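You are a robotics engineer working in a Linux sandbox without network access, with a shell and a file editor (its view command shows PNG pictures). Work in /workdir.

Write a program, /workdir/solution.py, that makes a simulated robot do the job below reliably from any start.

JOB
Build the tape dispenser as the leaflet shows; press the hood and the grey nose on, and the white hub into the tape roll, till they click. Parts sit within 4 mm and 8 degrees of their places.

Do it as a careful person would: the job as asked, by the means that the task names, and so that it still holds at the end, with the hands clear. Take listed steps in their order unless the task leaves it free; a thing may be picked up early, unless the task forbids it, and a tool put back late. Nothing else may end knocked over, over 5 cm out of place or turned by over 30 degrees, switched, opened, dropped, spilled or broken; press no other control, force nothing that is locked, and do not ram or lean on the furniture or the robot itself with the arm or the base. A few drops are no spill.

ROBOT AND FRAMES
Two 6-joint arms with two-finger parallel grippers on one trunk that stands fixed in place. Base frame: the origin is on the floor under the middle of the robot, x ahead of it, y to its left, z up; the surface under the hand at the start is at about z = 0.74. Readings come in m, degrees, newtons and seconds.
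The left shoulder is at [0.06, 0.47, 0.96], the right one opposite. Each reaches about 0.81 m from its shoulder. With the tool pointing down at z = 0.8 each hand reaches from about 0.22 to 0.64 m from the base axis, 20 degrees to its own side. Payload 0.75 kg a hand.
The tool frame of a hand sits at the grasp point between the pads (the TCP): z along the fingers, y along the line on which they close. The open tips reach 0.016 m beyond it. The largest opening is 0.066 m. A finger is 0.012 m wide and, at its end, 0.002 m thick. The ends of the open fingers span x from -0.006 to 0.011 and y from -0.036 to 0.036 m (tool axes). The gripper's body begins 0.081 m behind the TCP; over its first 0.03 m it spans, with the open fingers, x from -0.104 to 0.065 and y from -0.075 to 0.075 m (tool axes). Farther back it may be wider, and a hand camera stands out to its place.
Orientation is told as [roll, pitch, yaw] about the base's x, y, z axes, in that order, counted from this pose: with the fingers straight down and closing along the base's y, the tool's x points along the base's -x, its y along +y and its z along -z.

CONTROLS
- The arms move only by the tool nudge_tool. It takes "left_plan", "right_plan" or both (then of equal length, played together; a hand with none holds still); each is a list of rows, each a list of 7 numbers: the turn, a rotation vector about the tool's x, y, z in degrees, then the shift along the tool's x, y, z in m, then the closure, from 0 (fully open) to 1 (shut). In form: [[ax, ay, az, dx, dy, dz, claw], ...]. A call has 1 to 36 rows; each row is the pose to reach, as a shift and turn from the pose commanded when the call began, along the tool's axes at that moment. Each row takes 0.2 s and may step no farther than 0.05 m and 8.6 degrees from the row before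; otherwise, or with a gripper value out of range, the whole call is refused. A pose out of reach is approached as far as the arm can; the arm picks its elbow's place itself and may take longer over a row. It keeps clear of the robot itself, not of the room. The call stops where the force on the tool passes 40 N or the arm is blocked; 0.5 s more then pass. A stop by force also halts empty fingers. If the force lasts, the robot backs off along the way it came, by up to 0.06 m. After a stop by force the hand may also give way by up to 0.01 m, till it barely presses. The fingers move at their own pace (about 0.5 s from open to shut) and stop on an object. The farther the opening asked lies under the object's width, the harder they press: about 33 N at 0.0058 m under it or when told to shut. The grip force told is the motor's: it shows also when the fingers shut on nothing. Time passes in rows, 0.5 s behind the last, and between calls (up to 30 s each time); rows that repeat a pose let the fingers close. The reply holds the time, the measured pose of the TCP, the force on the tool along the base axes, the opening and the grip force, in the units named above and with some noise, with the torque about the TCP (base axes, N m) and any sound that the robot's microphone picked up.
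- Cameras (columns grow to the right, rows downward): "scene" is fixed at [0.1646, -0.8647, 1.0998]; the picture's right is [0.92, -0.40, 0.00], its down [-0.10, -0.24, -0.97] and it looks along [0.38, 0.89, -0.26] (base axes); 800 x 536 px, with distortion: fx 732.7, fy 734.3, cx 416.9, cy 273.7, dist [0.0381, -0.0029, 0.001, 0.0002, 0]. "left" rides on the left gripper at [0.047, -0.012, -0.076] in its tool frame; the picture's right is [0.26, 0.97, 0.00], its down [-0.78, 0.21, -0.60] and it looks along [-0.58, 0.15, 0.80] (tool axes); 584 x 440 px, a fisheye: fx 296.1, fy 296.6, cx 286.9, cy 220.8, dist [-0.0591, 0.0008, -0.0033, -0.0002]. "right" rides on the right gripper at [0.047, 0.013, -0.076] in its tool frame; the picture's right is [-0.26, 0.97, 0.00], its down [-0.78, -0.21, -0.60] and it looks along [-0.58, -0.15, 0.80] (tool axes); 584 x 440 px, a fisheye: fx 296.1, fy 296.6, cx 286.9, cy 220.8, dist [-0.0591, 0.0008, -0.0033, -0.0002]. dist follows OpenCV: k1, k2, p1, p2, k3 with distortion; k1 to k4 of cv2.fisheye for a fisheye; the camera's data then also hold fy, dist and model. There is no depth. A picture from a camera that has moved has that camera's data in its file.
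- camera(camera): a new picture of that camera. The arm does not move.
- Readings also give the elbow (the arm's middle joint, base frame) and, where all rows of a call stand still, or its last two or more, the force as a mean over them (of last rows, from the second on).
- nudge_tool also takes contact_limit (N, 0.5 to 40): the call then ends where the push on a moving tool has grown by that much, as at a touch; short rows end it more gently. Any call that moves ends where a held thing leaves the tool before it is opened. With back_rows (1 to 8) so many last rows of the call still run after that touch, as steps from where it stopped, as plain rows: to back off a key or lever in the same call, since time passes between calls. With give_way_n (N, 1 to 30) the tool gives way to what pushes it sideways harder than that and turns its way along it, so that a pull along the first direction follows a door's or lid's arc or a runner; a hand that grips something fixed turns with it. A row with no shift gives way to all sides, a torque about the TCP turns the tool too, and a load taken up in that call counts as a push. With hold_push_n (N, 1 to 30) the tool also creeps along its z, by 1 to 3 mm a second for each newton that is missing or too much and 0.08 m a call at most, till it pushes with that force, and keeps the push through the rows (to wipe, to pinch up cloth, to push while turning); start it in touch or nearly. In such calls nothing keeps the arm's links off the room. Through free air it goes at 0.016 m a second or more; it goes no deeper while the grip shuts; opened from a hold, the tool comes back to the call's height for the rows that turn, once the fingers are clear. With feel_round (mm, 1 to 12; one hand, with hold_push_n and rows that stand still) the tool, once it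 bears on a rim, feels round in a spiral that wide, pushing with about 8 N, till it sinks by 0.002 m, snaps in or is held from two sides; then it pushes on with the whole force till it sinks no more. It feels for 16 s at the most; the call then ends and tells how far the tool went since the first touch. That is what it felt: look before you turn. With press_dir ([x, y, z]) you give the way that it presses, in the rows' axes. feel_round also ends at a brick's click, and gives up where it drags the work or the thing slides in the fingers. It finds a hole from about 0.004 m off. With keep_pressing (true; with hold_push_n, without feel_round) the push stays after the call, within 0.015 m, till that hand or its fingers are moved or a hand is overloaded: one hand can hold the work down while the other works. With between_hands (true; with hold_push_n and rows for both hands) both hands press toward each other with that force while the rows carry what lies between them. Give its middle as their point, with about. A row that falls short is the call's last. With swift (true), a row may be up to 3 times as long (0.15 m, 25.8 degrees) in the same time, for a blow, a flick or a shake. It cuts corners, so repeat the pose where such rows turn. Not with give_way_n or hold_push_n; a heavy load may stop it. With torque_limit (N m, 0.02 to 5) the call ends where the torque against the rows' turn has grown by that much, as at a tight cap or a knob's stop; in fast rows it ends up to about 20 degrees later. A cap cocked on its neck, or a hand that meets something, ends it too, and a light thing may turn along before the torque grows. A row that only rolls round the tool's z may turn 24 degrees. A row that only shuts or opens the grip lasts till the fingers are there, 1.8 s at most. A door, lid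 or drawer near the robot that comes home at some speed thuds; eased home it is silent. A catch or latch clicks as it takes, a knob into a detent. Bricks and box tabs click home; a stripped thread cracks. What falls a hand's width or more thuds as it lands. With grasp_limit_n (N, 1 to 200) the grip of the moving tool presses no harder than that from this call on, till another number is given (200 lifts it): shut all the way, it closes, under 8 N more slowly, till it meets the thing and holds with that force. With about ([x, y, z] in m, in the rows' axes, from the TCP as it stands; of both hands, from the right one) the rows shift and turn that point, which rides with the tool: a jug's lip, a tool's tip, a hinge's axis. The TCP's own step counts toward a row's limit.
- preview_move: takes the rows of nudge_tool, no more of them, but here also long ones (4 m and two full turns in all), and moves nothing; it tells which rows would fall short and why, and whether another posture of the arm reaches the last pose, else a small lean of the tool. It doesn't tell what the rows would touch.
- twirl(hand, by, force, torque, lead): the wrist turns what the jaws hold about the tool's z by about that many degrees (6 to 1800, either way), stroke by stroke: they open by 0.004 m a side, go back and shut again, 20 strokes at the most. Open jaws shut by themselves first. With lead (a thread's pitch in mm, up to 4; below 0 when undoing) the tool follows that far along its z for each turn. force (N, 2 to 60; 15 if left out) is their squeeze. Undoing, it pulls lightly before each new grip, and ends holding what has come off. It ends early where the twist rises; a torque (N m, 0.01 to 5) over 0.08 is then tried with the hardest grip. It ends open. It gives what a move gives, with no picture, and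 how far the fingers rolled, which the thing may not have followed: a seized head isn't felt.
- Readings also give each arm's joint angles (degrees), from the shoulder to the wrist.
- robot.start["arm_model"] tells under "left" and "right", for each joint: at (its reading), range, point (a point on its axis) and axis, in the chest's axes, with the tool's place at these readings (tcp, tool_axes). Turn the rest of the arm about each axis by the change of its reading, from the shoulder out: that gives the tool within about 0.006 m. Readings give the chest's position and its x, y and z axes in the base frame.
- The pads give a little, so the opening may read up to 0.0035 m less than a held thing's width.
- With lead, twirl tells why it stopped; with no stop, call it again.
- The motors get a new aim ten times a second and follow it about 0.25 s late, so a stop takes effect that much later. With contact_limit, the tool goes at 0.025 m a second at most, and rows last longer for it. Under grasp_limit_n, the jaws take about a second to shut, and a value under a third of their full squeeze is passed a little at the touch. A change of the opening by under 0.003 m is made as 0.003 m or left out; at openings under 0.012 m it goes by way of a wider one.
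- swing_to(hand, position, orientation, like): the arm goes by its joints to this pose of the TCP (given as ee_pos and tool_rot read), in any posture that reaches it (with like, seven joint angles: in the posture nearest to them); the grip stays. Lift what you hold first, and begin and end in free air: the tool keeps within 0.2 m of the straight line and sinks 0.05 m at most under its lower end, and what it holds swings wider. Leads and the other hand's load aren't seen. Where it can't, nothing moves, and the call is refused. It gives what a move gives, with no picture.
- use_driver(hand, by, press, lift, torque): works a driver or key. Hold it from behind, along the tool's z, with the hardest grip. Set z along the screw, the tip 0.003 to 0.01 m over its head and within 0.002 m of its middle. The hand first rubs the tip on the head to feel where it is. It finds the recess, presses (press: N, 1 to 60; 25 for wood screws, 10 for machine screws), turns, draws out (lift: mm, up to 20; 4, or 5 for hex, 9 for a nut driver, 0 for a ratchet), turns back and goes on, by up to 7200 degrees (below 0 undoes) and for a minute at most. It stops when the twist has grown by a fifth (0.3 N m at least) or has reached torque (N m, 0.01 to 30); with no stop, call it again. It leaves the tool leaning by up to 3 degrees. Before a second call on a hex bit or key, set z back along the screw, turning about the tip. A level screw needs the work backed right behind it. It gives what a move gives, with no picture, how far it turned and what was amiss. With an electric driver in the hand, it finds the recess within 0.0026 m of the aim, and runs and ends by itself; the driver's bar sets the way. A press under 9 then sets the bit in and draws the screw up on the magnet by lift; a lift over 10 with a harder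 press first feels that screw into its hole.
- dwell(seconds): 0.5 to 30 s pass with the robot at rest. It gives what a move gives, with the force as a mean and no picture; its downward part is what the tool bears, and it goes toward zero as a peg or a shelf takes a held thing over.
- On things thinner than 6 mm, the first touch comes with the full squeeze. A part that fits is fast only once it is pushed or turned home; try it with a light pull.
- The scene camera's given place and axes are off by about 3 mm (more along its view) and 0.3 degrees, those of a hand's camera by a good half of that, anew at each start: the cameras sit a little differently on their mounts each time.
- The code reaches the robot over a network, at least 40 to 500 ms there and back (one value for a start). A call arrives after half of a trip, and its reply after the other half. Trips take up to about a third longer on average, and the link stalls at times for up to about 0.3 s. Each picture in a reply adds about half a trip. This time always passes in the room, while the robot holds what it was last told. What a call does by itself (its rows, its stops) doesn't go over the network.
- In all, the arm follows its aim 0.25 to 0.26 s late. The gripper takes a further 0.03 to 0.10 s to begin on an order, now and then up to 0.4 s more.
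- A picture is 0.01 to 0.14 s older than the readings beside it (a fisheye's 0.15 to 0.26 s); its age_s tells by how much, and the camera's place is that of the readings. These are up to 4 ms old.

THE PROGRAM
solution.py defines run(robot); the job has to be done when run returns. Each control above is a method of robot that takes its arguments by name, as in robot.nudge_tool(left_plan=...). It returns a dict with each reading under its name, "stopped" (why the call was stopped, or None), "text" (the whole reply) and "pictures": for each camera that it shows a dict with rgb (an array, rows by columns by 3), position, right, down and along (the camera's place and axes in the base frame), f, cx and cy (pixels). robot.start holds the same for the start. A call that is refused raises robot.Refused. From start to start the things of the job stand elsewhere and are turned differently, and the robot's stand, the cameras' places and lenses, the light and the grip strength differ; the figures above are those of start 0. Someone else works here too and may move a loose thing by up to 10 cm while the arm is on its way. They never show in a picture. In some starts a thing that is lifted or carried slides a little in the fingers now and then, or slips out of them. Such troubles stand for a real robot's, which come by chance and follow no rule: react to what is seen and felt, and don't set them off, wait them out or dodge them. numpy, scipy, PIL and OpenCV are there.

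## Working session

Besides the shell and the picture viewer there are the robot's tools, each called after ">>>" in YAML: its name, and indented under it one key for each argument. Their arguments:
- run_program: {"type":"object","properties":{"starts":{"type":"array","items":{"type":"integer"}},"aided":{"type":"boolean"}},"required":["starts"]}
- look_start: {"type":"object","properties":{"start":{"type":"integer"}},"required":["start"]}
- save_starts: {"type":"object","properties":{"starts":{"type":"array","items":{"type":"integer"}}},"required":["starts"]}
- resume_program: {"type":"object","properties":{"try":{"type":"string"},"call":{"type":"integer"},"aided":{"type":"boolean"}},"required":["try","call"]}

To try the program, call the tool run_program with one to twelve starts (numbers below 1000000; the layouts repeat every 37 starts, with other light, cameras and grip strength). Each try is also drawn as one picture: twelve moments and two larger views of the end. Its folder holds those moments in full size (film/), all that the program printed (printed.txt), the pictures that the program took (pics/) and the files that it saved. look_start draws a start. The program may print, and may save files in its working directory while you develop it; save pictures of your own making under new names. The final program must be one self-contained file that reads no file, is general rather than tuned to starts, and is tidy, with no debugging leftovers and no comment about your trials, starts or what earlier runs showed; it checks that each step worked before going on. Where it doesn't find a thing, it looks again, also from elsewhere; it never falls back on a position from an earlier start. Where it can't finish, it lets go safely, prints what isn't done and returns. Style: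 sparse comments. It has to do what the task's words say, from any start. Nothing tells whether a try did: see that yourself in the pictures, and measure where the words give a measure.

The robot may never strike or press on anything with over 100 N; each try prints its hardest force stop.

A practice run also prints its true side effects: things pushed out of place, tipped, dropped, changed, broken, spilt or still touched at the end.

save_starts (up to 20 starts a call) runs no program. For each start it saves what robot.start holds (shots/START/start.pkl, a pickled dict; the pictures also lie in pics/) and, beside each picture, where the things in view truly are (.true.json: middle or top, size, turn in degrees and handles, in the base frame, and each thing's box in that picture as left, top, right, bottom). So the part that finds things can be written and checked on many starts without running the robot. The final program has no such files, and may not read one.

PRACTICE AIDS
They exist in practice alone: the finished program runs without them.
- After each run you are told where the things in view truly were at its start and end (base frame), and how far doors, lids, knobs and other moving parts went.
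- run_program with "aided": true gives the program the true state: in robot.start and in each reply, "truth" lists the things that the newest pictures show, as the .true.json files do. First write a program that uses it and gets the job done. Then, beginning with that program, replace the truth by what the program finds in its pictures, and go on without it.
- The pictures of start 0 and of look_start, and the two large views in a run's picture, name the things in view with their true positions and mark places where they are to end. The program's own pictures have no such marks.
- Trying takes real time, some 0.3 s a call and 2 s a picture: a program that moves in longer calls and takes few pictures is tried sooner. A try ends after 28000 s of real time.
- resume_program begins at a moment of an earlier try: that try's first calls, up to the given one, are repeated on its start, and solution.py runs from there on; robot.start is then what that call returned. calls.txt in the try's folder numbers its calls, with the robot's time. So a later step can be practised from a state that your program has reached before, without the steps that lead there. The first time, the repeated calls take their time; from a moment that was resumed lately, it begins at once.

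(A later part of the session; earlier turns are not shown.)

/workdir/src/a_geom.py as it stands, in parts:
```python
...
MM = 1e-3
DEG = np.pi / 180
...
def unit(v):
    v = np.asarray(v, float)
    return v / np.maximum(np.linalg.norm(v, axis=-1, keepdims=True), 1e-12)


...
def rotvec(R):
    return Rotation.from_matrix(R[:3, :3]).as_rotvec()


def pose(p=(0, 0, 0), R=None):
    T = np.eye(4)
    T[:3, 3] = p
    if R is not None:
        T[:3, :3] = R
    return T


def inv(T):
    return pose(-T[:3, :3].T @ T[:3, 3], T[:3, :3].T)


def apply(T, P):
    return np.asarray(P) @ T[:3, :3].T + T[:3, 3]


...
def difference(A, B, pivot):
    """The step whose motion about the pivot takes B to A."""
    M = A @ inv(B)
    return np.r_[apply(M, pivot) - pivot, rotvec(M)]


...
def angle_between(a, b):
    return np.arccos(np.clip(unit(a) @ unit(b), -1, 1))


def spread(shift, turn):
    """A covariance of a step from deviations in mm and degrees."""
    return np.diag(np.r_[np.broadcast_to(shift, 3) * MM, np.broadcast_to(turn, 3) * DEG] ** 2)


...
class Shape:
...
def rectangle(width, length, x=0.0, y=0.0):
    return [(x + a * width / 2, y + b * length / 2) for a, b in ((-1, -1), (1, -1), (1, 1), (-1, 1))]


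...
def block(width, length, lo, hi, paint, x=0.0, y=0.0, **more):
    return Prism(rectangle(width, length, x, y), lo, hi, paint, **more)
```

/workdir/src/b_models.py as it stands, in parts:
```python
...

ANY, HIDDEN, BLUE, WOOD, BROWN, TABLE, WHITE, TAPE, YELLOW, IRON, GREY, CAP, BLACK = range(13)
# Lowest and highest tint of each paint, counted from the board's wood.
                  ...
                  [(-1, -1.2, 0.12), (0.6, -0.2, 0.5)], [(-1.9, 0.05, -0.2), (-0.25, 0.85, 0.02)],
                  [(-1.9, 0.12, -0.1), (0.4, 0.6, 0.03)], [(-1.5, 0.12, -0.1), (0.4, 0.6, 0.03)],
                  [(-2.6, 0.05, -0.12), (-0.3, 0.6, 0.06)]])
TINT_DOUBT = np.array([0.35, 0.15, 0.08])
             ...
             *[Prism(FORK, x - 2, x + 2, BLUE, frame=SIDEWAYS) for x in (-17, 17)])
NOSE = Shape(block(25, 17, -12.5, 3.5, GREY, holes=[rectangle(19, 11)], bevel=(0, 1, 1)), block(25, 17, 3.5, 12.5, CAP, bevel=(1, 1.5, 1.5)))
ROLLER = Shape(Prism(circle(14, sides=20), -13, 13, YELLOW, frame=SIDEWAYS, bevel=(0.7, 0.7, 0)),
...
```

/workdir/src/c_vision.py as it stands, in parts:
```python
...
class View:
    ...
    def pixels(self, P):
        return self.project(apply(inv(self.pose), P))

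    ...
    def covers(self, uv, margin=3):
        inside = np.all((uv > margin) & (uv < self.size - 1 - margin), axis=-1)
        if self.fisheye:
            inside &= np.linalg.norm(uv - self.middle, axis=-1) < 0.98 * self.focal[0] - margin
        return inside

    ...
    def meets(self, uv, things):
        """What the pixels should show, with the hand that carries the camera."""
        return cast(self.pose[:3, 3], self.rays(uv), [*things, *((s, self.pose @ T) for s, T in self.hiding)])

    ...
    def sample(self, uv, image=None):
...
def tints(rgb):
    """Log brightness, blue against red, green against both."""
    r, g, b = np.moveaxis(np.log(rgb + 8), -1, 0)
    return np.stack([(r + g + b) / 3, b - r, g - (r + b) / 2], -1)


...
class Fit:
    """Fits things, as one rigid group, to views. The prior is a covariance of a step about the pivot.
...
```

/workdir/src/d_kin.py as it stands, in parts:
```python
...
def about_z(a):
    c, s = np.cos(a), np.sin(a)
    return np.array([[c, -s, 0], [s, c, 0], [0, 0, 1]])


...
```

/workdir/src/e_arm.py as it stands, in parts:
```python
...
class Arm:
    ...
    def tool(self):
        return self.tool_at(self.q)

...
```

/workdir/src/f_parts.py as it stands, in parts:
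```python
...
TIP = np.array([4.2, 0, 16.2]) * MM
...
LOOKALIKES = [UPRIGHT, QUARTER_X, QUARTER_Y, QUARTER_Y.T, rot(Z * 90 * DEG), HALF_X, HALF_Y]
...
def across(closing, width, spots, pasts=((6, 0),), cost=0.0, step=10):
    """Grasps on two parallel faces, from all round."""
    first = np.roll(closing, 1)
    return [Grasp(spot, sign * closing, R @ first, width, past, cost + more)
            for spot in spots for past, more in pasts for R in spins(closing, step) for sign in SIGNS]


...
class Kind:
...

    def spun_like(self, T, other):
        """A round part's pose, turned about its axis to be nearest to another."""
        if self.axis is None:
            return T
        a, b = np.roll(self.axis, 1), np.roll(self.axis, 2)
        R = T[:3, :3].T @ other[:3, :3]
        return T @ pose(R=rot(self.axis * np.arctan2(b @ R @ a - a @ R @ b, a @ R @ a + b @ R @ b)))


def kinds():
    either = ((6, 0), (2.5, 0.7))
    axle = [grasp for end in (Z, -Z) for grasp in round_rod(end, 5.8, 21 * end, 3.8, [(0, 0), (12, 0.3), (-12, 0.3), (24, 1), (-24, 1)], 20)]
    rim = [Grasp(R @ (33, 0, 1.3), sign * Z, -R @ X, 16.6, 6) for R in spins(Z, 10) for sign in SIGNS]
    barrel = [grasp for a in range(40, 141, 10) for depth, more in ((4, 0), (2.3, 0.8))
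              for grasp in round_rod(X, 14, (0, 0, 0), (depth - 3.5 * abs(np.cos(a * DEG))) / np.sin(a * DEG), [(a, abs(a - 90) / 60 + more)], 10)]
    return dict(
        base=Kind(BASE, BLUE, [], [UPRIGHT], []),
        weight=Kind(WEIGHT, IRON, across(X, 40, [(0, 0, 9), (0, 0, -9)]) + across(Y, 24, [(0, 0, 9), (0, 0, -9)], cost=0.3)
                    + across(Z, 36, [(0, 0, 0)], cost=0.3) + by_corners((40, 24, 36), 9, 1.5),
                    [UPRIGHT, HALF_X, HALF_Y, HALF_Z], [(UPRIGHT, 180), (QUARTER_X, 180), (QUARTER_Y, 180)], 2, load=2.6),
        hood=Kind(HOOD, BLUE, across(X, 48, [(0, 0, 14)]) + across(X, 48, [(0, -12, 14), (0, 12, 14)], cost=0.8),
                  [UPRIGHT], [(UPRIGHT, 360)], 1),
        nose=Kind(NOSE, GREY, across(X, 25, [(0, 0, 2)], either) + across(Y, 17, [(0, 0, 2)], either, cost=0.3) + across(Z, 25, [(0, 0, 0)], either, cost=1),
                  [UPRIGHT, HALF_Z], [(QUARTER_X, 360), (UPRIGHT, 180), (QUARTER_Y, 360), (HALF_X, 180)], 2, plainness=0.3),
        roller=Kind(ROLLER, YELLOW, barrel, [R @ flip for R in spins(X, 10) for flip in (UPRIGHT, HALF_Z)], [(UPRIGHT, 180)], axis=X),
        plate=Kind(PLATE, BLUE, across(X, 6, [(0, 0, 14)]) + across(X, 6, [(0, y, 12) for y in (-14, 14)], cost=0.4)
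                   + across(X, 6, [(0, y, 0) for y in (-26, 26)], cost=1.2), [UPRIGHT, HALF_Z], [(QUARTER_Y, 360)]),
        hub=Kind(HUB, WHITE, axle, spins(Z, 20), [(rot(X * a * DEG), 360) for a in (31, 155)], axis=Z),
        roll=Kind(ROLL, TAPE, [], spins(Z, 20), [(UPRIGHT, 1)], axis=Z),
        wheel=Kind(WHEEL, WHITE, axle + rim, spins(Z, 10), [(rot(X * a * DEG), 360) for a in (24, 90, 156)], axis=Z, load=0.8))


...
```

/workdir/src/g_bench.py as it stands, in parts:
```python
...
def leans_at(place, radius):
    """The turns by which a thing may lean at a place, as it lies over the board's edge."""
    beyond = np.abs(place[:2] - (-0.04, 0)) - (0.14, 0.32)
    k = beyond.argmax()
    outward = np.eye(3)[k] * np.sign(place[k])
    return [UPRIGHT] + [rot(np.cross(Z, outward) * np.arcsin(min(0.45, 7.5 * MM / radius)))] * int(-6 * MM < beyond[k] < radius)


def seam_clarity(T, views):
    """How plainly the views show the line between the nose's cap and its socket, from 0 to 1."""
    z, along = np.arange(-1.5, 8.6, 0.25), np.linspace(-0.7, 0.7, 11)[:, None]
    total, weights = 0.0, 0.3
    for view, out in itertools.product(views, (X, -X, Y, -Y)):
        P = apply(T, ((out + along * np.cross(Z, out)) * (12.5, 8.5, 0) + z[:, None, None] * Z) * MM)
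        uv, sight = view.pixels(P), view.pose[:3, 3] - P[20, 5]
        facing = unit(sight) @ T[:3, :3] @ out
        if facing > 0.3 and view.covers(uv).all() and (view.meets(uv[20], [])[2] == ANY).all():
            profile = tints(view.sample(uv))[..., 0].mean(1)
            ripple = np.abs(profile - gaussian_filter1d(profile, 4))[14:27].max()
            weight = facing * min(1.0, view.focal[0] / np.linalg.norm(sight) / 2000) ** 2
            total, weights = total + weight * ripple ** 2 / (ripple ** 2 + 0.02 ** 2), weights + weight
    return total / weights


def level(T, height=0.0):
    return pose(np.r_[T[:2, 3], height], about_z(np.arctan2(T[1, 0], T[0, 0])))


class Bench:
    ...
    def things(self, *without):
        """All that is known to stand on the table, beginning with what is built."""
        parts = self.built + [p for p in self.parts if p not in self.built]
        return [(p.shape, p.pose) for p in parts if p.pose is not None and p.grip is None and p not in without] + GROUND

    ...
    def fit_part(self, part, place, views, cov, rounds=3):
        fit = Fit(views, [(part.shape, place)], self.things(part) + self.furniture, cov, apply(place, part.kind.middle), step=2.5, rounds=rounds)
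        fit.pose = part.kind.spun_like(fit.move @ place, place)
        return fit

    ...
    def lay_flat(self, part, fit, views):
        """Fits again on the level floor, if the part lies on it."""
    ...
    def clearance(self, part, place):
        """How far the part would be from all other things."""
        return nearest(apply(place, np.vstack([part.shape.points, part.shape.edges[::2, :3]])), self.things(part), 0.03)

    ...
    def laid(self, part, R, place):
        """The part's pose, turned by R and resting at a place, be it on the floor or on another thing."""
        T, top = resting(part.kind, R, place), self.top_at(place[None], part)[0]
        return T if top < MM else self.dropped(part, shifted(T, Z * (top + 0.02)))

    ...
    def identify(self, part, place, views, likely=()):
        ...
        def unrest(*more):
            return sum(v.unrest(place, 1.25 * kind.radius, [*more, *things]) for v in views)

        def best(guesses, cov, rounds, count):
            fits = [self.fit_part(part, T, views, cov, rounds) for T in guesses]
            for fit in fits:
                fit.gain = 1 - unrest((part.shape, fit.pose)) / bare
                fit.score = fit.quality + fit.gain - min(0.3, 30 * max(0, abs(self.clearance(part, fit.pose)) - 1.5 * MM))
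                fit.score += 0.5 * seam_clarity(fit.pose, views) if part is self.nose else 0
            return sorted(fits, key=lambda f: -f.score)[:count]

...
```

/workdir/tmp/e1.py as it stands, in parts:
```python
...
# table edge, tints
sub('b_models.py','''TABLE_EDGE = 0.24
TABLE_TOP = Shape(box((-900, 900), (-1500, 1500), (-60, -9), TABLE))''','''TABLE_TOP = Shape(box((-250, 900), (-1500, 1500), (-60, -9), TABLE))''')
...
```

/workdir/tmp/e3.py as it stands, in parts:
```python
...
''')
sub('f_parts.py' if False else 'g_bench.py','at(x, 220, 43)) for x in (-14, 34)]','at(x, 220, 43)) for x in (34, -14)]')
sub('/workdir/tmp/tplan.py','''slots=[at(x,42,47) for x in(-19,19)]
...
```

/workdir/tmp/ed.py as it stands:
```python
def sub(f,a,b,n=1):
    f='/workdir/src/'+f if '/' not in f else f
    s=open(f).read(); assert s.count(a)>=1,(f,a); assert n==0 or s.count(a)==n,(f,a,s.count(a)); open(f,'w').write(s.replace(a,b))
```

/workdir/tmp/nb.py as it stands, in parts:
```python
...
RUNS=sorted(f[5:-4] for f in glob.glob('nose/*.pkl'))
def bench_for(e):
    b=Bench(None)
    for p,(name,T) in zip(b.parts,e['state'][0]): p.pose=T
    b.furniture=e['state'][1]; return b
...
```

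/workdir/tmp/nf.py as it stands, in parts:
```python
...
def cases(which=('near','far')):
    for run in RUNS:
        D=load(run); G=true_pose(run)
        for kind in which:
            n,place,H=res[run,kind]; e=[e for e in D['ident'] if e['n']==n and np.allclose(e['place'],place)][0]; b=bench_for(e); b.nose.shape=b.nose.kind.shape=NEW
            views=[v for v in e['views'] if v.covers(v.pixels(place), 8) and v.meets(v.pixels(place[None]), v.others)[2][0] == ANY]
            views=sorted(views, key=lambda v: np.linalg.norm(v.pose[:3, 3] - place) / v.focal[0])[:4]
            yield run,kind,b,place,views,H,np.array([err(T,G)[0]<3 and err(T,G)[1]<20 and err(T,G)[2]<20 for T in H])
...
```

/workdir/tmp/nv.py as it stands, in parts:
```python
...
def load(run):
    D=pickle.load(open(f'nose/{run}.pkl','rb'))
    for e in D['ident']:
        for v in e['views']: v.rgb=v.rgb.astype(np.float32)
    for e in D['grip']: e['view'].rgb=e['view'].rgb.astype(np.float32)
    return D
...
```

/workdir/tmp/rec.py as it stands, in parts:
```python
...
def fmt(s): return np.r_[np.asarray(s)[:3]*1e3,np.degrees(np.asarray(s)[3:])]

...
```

View /workdir/tmp/o.png

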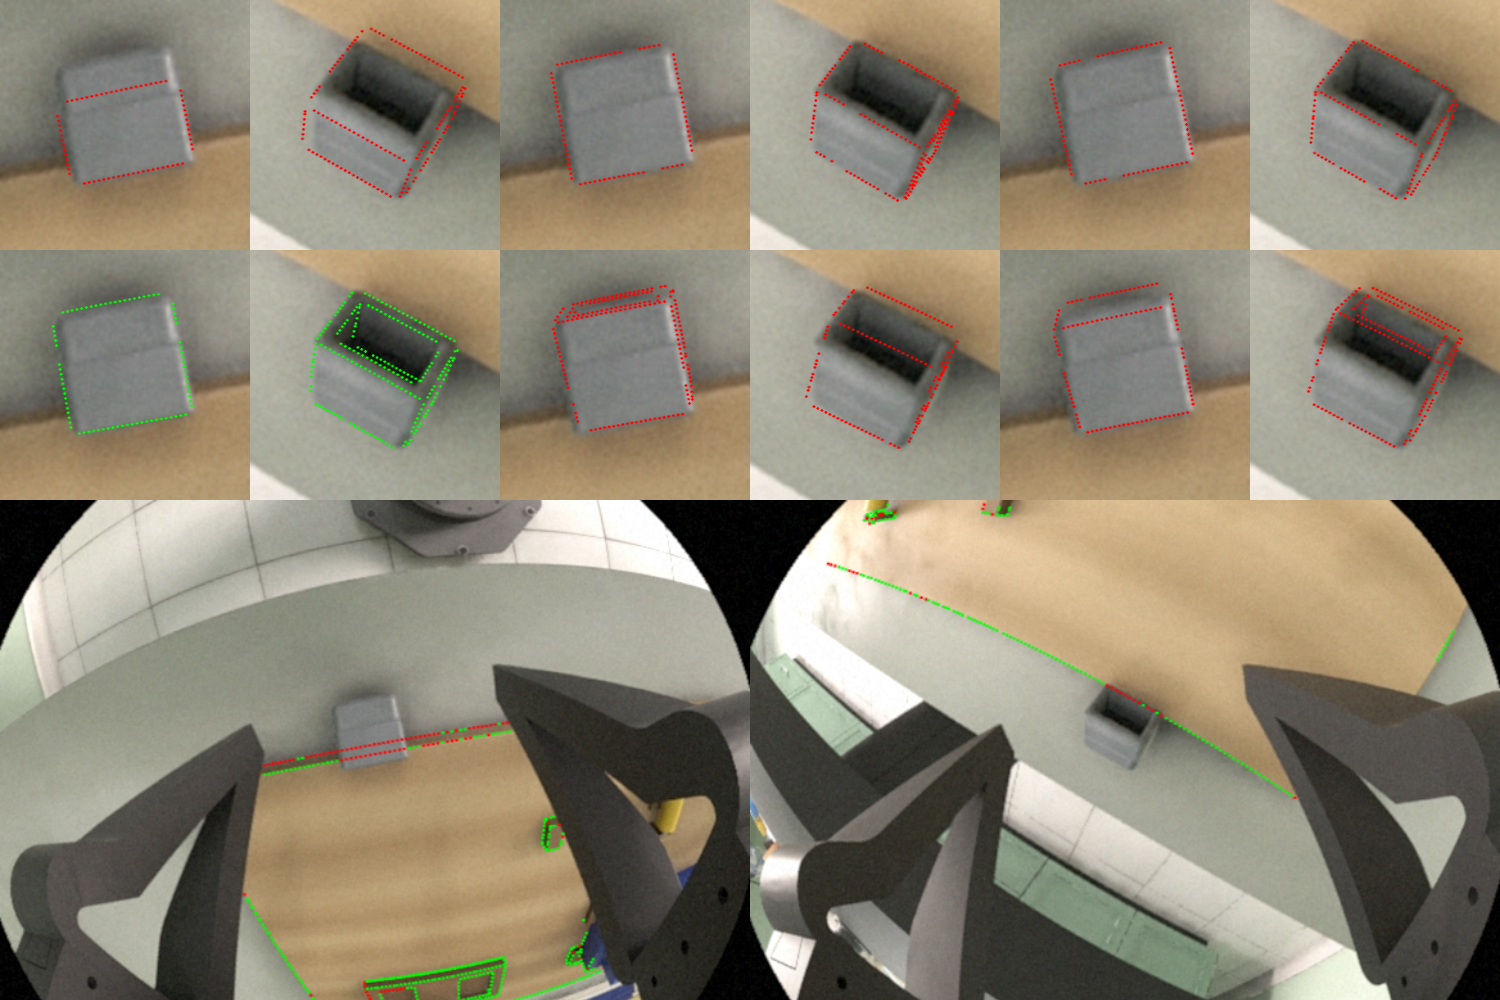

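```bash
cd /workdir/tmp; cat > nf5.py <<'E'
from nf import *
def nose_marks(T, views):
    u, v = np.mgrid[-0.8:0.8:81j, -0.7:0.7:11j][..., None]
    slopes = np.c_[u.ravel(), v.ravel(), np.ones(u.size)]
    seam = socket = 0.0; ws=0.3; wa=0.3
    for view, out in itertools.product(views, (X, -X, Y, -Y, Z, -Z)):
        up = X if out[2] else Z
        P = apply(T, (out + u * up + v * np.cross(up, out)) * (12.4, 8.3, 12.5) * MM)
        uv, sight = view.pixels(P), view.pose[:3, 3] - P[40, 5]
        facing = unit(sight) @ T[:3, :3] @ out
        if facing > 0.3 and view.covers(uv).all() and (view.meets(uv[::40, ::5].reshape(-1, 2), [])[2] == ANY).all():
            weight = facing * min(1.0, view.focal[0] / np.linalg.norm(sight) / 2000) ** 2
            shade = tints(view.sample(uv))[..., 0]
            rough = np.var(shade.ravel() - slopes @ np.linalg.lstsq(slopes, shade.ravel(), rcond=None)[0])
            socket += weight * rough / (rough + 0.1 ** 2) * (1 if out[2] < 0 else -1); wa+=weight
            if not out[2]:
                profile = shade.mean(1)
                ripple = np.abs(profile - gaussian_filter1d(profile, 4))[48:61].max() ** 2
                seam += weight * ripple / (ripple + 0.02 ** 2); ws+=weight
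    return seam/ws, socket/wa, seam/wa
old={(r,k):F for r,k,ok,F,H in pickle.load(open('nf.pkl','rb'))}
out=[]
for run,kind,b,place,views,H,ok in cases():
    out.append((run,kind,ok,np.c_[old[run,kind],[nose_marks(T,views) for T in H]],H))
pickle.dump(out,open('nf5.pkl','wb'))
E
python nf5.py; cat > nf6.py <<'E'
from nb import *
out=pickle.load(open('nf5.pkl','rb'))
pen=lambda F,k=0.05,f=1.2,c=0.5:np.minimum(c,k*np.maximum(0,np.abs(F[:,5])-f))
sc={'old':lambda F:F[:,0]+F[:,3]+0.5*F[:,4]-pen(F,0.03,1.5,0.3),
'a':lambda F:F[:,0]+F[:,3]+0.5*F[:,9]+0.5*F[:,10]-pen(F),
'b':lambda F:F[:,0]+F[:,3]+0.5*F[:,9]+1*F[:,10]-pen(F),
'c':lambda F:F[:,0]+F[:,3]+0.7*F[:,11]+0.7*F[:,10]-pen(F),
'd':lambda F:F[:,0]+F[:,3]+1*F[:,11]+1*F[:,10]-pen(F),
'e':lambda F:F[:,0]+F[:,3]+0.5*F[:,9]+1*F[:,10]-pen(F)+0.1*(F[:,8]>0.85)}
print(' '*18,*[f'{k:>6s}' for k in sc])
for which in('near','far'):
  M=[]
  for run,kind,ok,F,H in out:
    if kind!=which: continue
    t=np.where(ok,F[:,1],-9).argmax(); near=np.array([angle_between(T[:3,2],H[t][:3,2])<0.6 and abs(T[:3,0]@H[t][:3,0])>0.8 for T in H])
    M.append([s(F)[ok].max()-s(F)[~near].max() for s in sc.values()])
    print(f'{run[-8:]:9s} {kind:5s} {ok.sum():2d}',*[f'{m:6.2f}' for m in M[-1]], F[t,[0,3,5,9,10,11]], [round(float(s(F)[ok].max()),2) for s in sc.values()][2::2], 'BAD' if not ok[sc['b'](F).argmax()] else '')
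  print(' '*18,*[f'{m:6.2f}' for m in np.mean(M,0)])
E
python nf6.py
```

```text
                      old      a      b      c      d      e
5_start0  near   1   0.35   0.48   0.62   0.55   0.80   0.62 [0.71 0.47 0.3  0.81 0.03 0.62] [1.61, 1.83] 
5_start1  near   1   0.29   0.30   0.30   0.39   0.54   0.30 [ 0.82  0.45  0.34  0.59 -0.11  0.59] [1.45, 1.75] 
_start13  near   1   0.15   0.24   0.32   0.32   0.50   0.32 [ 0.66  0.42 -0.17  0.64 -0.03  0.54] [1.37, 1.59] 
_start16  near   1   0.32   0.35   0.34   0.39   0.54   0.35 [ 0.7   0.41  0.5   0.66 -0.2   0.53] [1.24, 1.44] 
_start23  near   2   0.26   0.48   0.59   0.55   0.58   0.69 [ 0.77  0.34 -0.15  0.79  0.07  0.6 ] [1.58, 1.78] 
_start26  near   2   0.17   0.30   0.39   0.30   0.44   0.39 [ 0.79  0.43  0.73  0.64 -0.05  0.46] [1.49, 1.63] 
_start28  near   1   0.46   0.47   0.43   0.56   0.58   0.43 [ 0.84  0.47 -0.56  0.69 -0.14  0.69] [1.52, 1.86] 
5_start6  near   1   0.28   0.28   0.28   0.37   0.45   0.28 [ 0.79  0.41 -0.3   0.59 -0.12  0.59] [1.37, 1.66] 
start113  near   1   0.26   0.31   0.35   0.30   0.47   0.35 [ 0.68  0.45  0.27  0.76 -0.06  0.53] [1.45, 1.6] 
start114  near   1   0.24   0.29   0.34   0.28   0.42   0.34 [ 0.73  0.39  0.16  0.72 -0.04  0.51] [1.44, 1.58] 
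start116  near   1  -0.06   0.24   0.45   0.28   0.46   0.53 [ 0.56  0.31 -0.12  0.47  0.24  0.32] [1.34, 1.43] 
start118  near   1   0.05   0.05  -0.09   0.07   0.01   0.01 [ 0.43  0.32 -0.8   0.31 -0.16  0.25] [0.75, 0.85] BAD
start119  near   1   0.22   0.30   0.37   0.31   0.47   0.37 [ 0.72  0.45  0.05  0.71 -0.    0.51] [1.51, 1.66] 
start120  near   2   0.27   0.38   0.49   0.43   0.63   0.49 [0.65 0.41 0.23 0.69 0.02 0.54] [1.42, 1.61] 
start122  near   1   0.26   0.33   0.38   0.40   0.52   0.38 [ 0.72  0.34  0.72  0.73 -0.04  0.61] [1.38, 1.62] 
start129  near   2   0.23   0.23   0.22   0.28   0.36   0.22 [ 0.65  0.22 -0.01  0.36 -0.13  0.36] [0.92, 1.11] 
start131  near   1   0.31   0.44   0.44   0.48   0.61   0.54 [ 0.7   0.33  0.01  0.79 -0.1   0.51] [1.33, 1.44] 
start135  near   1   0.38   0.40   0.40   0.46   0.62   0.40 [ 0.82  0.4  -0.57  0.67 -0.14  0.57] [1.42, 1.65] 
start140  near   1   0.24   0.23   0.23   0.21   0.31   0.23 [ 0.79  0.47 -1.62  0.77 -0.2   0.6 ] [1.43, 1.64] 
start147  near   1   0.29   0.35   0.42   0.42   0.63   0.42 [ 0.71  0.47 -0.2   0.8  -0.02  0.64] [1.56, 1.8] 
                     0.25   0.32   0.36   0.37   0.50   0.38
5_start0  far    1   0.08   0.11   0.10   0.14   0.20   0.10 [ 0.84  0.44 -0.08  0.23 -0.11  0.22] [1.28, 1.39] 
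5_start1  far    1  -0.01   0.07   0.10   0.10   0.13   0.10 [ 0.89  0.59  0.05  0.08 -0.01  0.08] [1.51, 1.55] 
_start13  far    1   0.05   0.10   0.22   0.15   0.23   0.22 [ 0.73  0.43 -1.34  0.21  0.03  0.16] [1.29, 1.34] 
_start16  far    1   0.30   0.30   0.30   0.41   0.53   0.30 [ 0.82  0.45  0.36  0.57 -0.17  0.57] [1.38, 1.67] 
_start23  far    1   0.30   0.29   0.28   0.37   0.44   0.28 [ 0.77  0.41 -0.56  0.58 -0.17  0.54] [1.31, 1.55] 
_start26  far    1   0.03   0.15   0.26   0.20   0.30   0.26 [0.86 0.34 0.12 0.23 0.06 0.19] [1.37, 1.44] 
_start28  far    1  -0.00   0.16   0.32   0.20   0.32   0.32 [ 0.76  0.33 -0.83  0.24  0.11  0.17] [1.31, 1.36] 
5_start6  far    1  -0.04   0.14   0.29   0.21   0.29   0.29 [0.78 0.44 0.12 0.11 0.12 0.08] [1.39, 1.42] 
start113  far    1   0.05   0.08   0.11   0.12   0.17   0.11 [ 0.79  0.44 -0.46  0.2  -0.09  0.2 ] [1.25, 1.35] 
start114  far    1   0.00   0.16   0.31   0.22   0.35   0.31 [ 0.82  0.33 -0.16  0.25  0.11  0.19] [1.38, 1.44] 
start116  far    3  -0.06   0.10   0.24   0.15   0.23   0.24 [0.67 0.21 0.09 0.08 0.11 0.06] [1.03, 1.05] 
start118  far    1   0.21   0.17   0.13   0.20   0.27   0.13 [ 0.79  0.48 -0.    0.4  -0.14  0.36] [1.32, 1.49] 
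start119  far    1   0.27   0.25   0.22   0.34   0.47   0.22 [ 0.73  0.44 -0.56  0.51 -0.09  0.51] [1.33, 1.59] 
start120  far    1   0.13   0.15   0.17   0.20   0.27   0.17 [ 0.83  0.42  0.05  0.28 -0.04  0.26] [1.35, 1.48] 
start122  far    1   0.08   0.10   0.09   0.12   0.16   0.09 [ 0.89  0.52 -0.01  0.24 -0.13  0.2 ] [1.4, 1.48] 
start129  far    1   0.16   0.16   0.15   0.20   0.25   0.15 [ 0.78  0.32 -0.87  0.27 -0.08  0.24] [1.16, 1.26] 
start131  far    1   0.10   0.25   0.41   0.29   0.45   0.41 [ 0.74  0.33 -2.    0.43  0.04  0.29] [1.3, 1.37] 
start135  far    1   0.12   0.23   0.27   0.27   0.36   0.27 [ 0.82  0.4   0.02  0.37 -0.09  0.29] [1.32, 1.43] 
start140  far    1   0.03   0.02  -0.01  -0.00  -0.02  -0.01 [ 0.88  0.56 -0.78  0.04 -0.16  0.02] [1.31, 1.31] BAD
start147  far    1  -0.01   0.05   0.00   0.05   0.04   0.00 [ 0.84  0.45  0.16  0.12 -0.08  0.1 ] [1.27, 1.31] 
                     0.09   0.15   0.20   0.20   0.27   0.20
```

```bash
cd /workdir/tmp; cat ed.py; python - <<'E'
from ed import sub
sub('b_models.py','''NOSE = Shape(block(25, 17, -12.5, 3.5, GREY, holes=[rectangle(19, 11)], bevel=(0, 1, 1)), block(25, 17, 3.5, 12.5, CAP, bevel=(1, 1.5, 1.5)))''',
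'''NOSE = Shape(block(24.8, 16.6, -12.5, 3.5, GREY, holes=[rectangle(18.6, 10.8)], bevel=(1, 0, 1.2)),
             block(24.8, 16.6, 3.5, 12.5, GREY, bevel=(0, 2.1, 2.1)))''')
sub('b_models.py','IRON, GREY, CAP, BLACK = range(13)','IRON, GREY, BLACK = range(12)')
sub('b_models.py','''                  [(-1.9, 0.12, -0.1), (0.4, 0.6, 0.03)], [(-1.5, 0.12, -0.1), (0.4, 0.6, 0.03)],
                  [(-2.6, 0.05, -0.12), (-0.3, 0.6, 0.06)]])''','''                  [(-1.9, 0.12, -0.1), (0.4, 0.6, 0.03)], [(-2.6, 0.05, -0.12), (-0.3, 0.6, 0.06)]])''')
s=open('../src/g_bench.py').read()
a=s.index('def seam_clarity'); b=s.index('def level(')
s=s[:a]+'''def nose_marks(T, views):
    """How plainly the views show the seam round the nose, and its socket in that one face and in no other."""
    u, v = np.mgrid[-0.8:0.8:81j, -0.7:0.7:11j][..., None]
    slopes = np.c_[u.ravel(), v.ravel(), np.ones(u.size)]
    total, weights = 0.0, 0.3
    for view, out in itertools.product(views, (X, -X, Y, -Y, Z, -Z)):
        up = X if out[2] else Z
        P = apply(T, (out + u * up + v * np.cross(up, out)) * NOSE.high)
        uv, sight = view.pixels(P), view.pose[:3, 3] - P[40, 5]
        facing = unit(sight) @ T[:3, :3] @ out
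        if facing > 0.3 and view.covers(uv).all() and (view.meets(uv[::40, ::5].reshape(-1, 2), [])[2] == ANY).all():
            shade = tints(view.sample(uv))[..., 0]
            rough = np.var(shade.ravel() - slopes @ np.linalg.lstsq(slopes, shade.ravel(), rcond=None)[0])
            seam = 0 if out[2] else np.abs(shade.mean(1) - gaussian_filter1d(shade.mean(1), 4))[48:61].max() ** 2
            weight = facing * min(1.0, view.focal[0] / np.linalg.norm(sight) / 2000) ** 2
            total += weight * (seam / (seam + 0.02 ** 2) + rough / (rough + 0.1 ** 2) * (1 if out[2] < 0 else -1))
            weights += weight
    return total / weights


'''+s[b:]
a=s.index('        def best(guesses, cov, rounds, count):')
s=s[:a]+'''        def ranked(guesses, cov, rounds):
            fits = [self.fit_part(part, T, views, cov, rounds) for T in guesses]
            for fit in fits:
                afloat = np.clip(50 * (abs(self.clearance(part, fit.pose)) - 1.2 * MM), 0, 0.5)
                fit.score = fit.quality + 1 - unrest((part.shape, fit.pose)) / bare - afloat
                fit.score += 0.8 * nose_marks(fit.pose, views) if part is self.nose else 0
            return sorted(fits, key=lambda f: -f.score)

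        bare = unrest() + 1e-6
        guesses = [self.laid(part, lean @ about_z(a * DEG) @ R, place) for R, period in kind.rests for a in range(0, period, 30)
                   for lean in leans_at(place, kind.radius)]
        fits = ranked(guesses, spread((5, 5, 2), (5, 5, 10)), 1)[:8]
        guesses = [f.pose for f in fits] + [T for T in likely if np.linalg.norm(apply(T, kind.middle) - place) < 0.04]
        fits = ranked(guesses, spread(3, 6), 3)
        turned = [self.laid(part, fits[0].pose[:3, :3] @ R, apply(fits[0].pose, kind.middle)) for R in LOOKALIKES]
        best, *others = sorted(fits + ranked(turned, spread(2.5, 5), 3), key=lambda f: -f.score)
        fit = self.lay_flat(part, best, views)
        fit.score, fit.lead = best.score, best.score - max([0, *(f.score for f in others if kind.turn_between(f.pose, best.pose) > 25 * DEG)])
        return fit
'''
open('../src/g_bench.py','w').write(s)
sub('f_parts.py','''    def spun_like(self''','''    def turn_between(self, A, B):
        return min(np.linalg.norm(rotvec(A[:3, :3] @ R @ B[:3, :3].T)) for R in self.same)

    def spun_like(self''')
sub('f_parts.py','across(X, 25, [(0, 0, 2)], either) + across(Y, 17, [(0, 0, 2)], either, cost=0.3)','across(X, 24.8, [(0, 0, 2)], either) + across(Y, 16.6, [(0, 0, 2)], either, cost=0.3)')
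E
grep -n "gain" ../src/*.py | grep -v "def \|# DEV" | cut -c1-140
cat > ng.py <<'E'
"""in-hand sequences with the current model"""
from nb import *
import types
for run in RUNS[int(sys.argv[1])::2]:
    D=load(run); print(run); g=D['grip']; grip=None; first=None
    for k,e in enumerate(g[:9]):
        if k and not np.allclose(e['before'],g[k-1]['after']): print('   new grip'); grip=None
        v=e['view']; v.hiding=v.hiding[:2]; b=bench_for(e); tool=v.pose@inv(e['mount']); axes=np.kron(np.eye(2),tool[:3,:3])
        fresh=grip is None
        if fresh: grip=first=e['before']
        place=tool@grip
        fits=[Fit([v],[(NOSE,place)],b.things(b.nose)+v.others,axes@cov@axes.T,apply(tool,TIP),2.5,r) for cov,r in((spread((1.5,.6,1.5),1) if fresh else spread(.4,.3),3),(spread((4,1,4),(2,12,2)),4))]
        gs=[inv(tool)@f.move@place for f in fits]
        face=np.degrees(np.arccos(np.abs(unit(v.pose[:3,3]-place[:3,3])@place[:3,:3]).max()))
        if k<5 or fits[1].quality>fits[0].quality+0.06: print('  ',e['n'],'face %2.0f'%face,*[f'q {f.quality:.2f} n {f.count} {fmt(difference(G,first,TIP)).round(1)}' for f,G in zip(fits,gs)],'SLID' if fits[1].quality>fits[0].quality+0.06 else '')
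        grip=gs[0]
E
(python ng.py 0 > a1.txt 2>&1 & python ng.py 1 > a2.txt 2>&1; wait); cat a1.txt a2.txt | sed 's/  */ /g'
```

```text
def sub(f,a,b,n=1):
    f='/workdir/src/'+f if '/' not in f else f
    s=open(f).read(); assert s.count(a)>=1,(f,a); assert n==0 or s.count(a)==n,(f,a,s.count(a)); open(f,'w').write(s.replace(a,b))
../src/c_vision.py:232:    """Log brightness, blue against red, green against both."""
../src/c_vision.py:275:    So many of the first things as are loose may also slide together against the rest."""
../src/e_arm.py:104:            gain = doubt @ H.T @ np.linalg.inv(H @ doubt @ H.T + cov)
../src/e_arm.py:105:            self.error = before + gain @ (difference(tool, self.tool, self.tool[:3, 3]) + H @ (self.error - before))
../src/e_arm.py:106:        self.doubt = doubt - gain @ H @ doubt
../src/e_arm.py:143:        """Of shoulder and elbow the one that lowers the hand, if they pull so against each other that their friction wo
../src/e_arm.py:248:        """Goes through free air by the robot's own joint move, which also makes the aim known again."""
../src/e_arm.py:258:        """Makes the aim known again after a stop."""
../src/g_bench.py:193:        """Fits again on the level floor, if the part lies on it."""
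../src/h_plan.py:145:        gains = shown @ wanted
../src/h_plan.py:146:        k = self.first_clear(arm, cameras @ inv(arm.mount), -gains / (1 + 0.1 * strain))
../src/h_plan.py:147:        return (None, 0.0) if k is None else (cameras[k] @ inv(arm.mount), gains[k])
../src/i_find.py:72:            tool, gain, last = max(options, key=lambda option: option[1] * (1.5 if option[2] is last else 1))
../src/i_find.py:78:            yield gain
../src/i_find.py:87:        for gain in self.survey():
../src/i_find.py:88:            if gain < 0.035:
../src/j_job.py:276:                print(f"Trying again, as {trouble}.")
015_start0
Traceback (most recent call last):
 File "/workdir/tmp/ng.py", line 12, in <module>
 fits=[Fit([v],[(NOSE,place)],b.things(b.nose)+v.others,axes@cov@axes.T,apply(tool,TIP),2.5,r) for cov,r in((spread((1.5,.6,1.5),1) if fresh else spread(.4,.3),3),(spread((4,1,4),(2,12,2)),4))]
 ~~~^^^^^^^^^^^^^^^^^^^^^^^^^^^^^^^^^^^^^^^^^^^^^^^^^^^^^^^^^^^^^^^^^^^^^^^^^^^^^^^^^^^^
 File "/workdir/src/c_vision.py", line 294, in __init__
 offset, merit = (np.vstack(part) for part in zip(*(c.find(reach) for c in contours)))
 ~~~^^^^^^^^^^^^^^^^^^^^^^^^^^^^^^^^^^^^
 File "/workdir/src/c_vision.py", line 294, in <genexpr>
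 offset, merit = (np.vstack(part) for part in zip(*(c.find(reach) for c in contours)))
 ~~~~~~^^^^^^^
 File "/workdir/src/c_vision.py", line 227, in find
 merit *= looks_like(tint[:, :-6], self.paints[:, :1]) * looks_like(tint[:, 6:], self.paints[:, 1:])
 ~~~~~~~~~~^^^^^^^^^^^^^^^^^^^^^^^^^^^^^^^^^^
 File "/workdir/src/c_vision.py", line 238, in looks_like
 beyond = np.maximum(np.maximum(TINTS[paint, 0] - tint, tint - TINTS[paint, 1]), 0) / TINT_DOUBT
 ~~~~~^^^^^^^^^^
IndexError: index 12 is out of bounds for axis 0 with size 12
015_start1
Traceback (most recent call last):
 File "/workdir/tmp/ng.py", line 12, in <module>
 fits=[Fit([v],[(NOSE,place)],b.things(b.nose)+v.others,axes@cov@axes.T,apply(tool,TIP),2.5,r) for cov,r in((spread((1.5,.6,1.5),1) if fresh else spread(.4,.3),3),(spread((4,1,4),(2,12,2)),4))]
 ~~~^^^^^^^^^^^^^^^^^^^^^^^^^^^^^^^^^^^^^^^^^^^^^^^^^^^^^^^^^^^^^^^^^^^^^^^^^^^^^^^^^^^^
 File "/workdir/src/c_vision.py", line 294, in __init__
 offset, merit = (np.vstack(part) for part in zip(*(c.find(reach) for c in contours)))
 ~~~^^^^^^^^^^^^^^^^^^^^^^^^^^^^^^^^^^^^
 File "/workdir/src/c_vision.py", line 294, in <genexpr>
 offset, merit = (np.vstack(part) for part in zip(*(c.find(reach) for c in contours)))
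 ~~~~~~^^^^^^^
 File "/workdir/src/c_vision.py", line 227, in find
 merit *= looks_like(tint[:, :-6], self.paints[:, :1]) * looks_like(tint[:, 6:], self.paints[:, 1:])
 ~~~~~~~~~~^^^^^^^^^^^^^^^^^^^^^^^^^^^^^^^^^^
 File "/workdir/src/c_vision.py", line 238, in looks_like
 beyond = np.maximum(np.maximum(TINTS[paint, 0] - tint, tint - TINTS[paint, 1]), 0) / TINT_DOUBT
 ~~~~~^^^^^^^^^^
IndexError: index 12 is out of bounds for axis 0 with size 12
```

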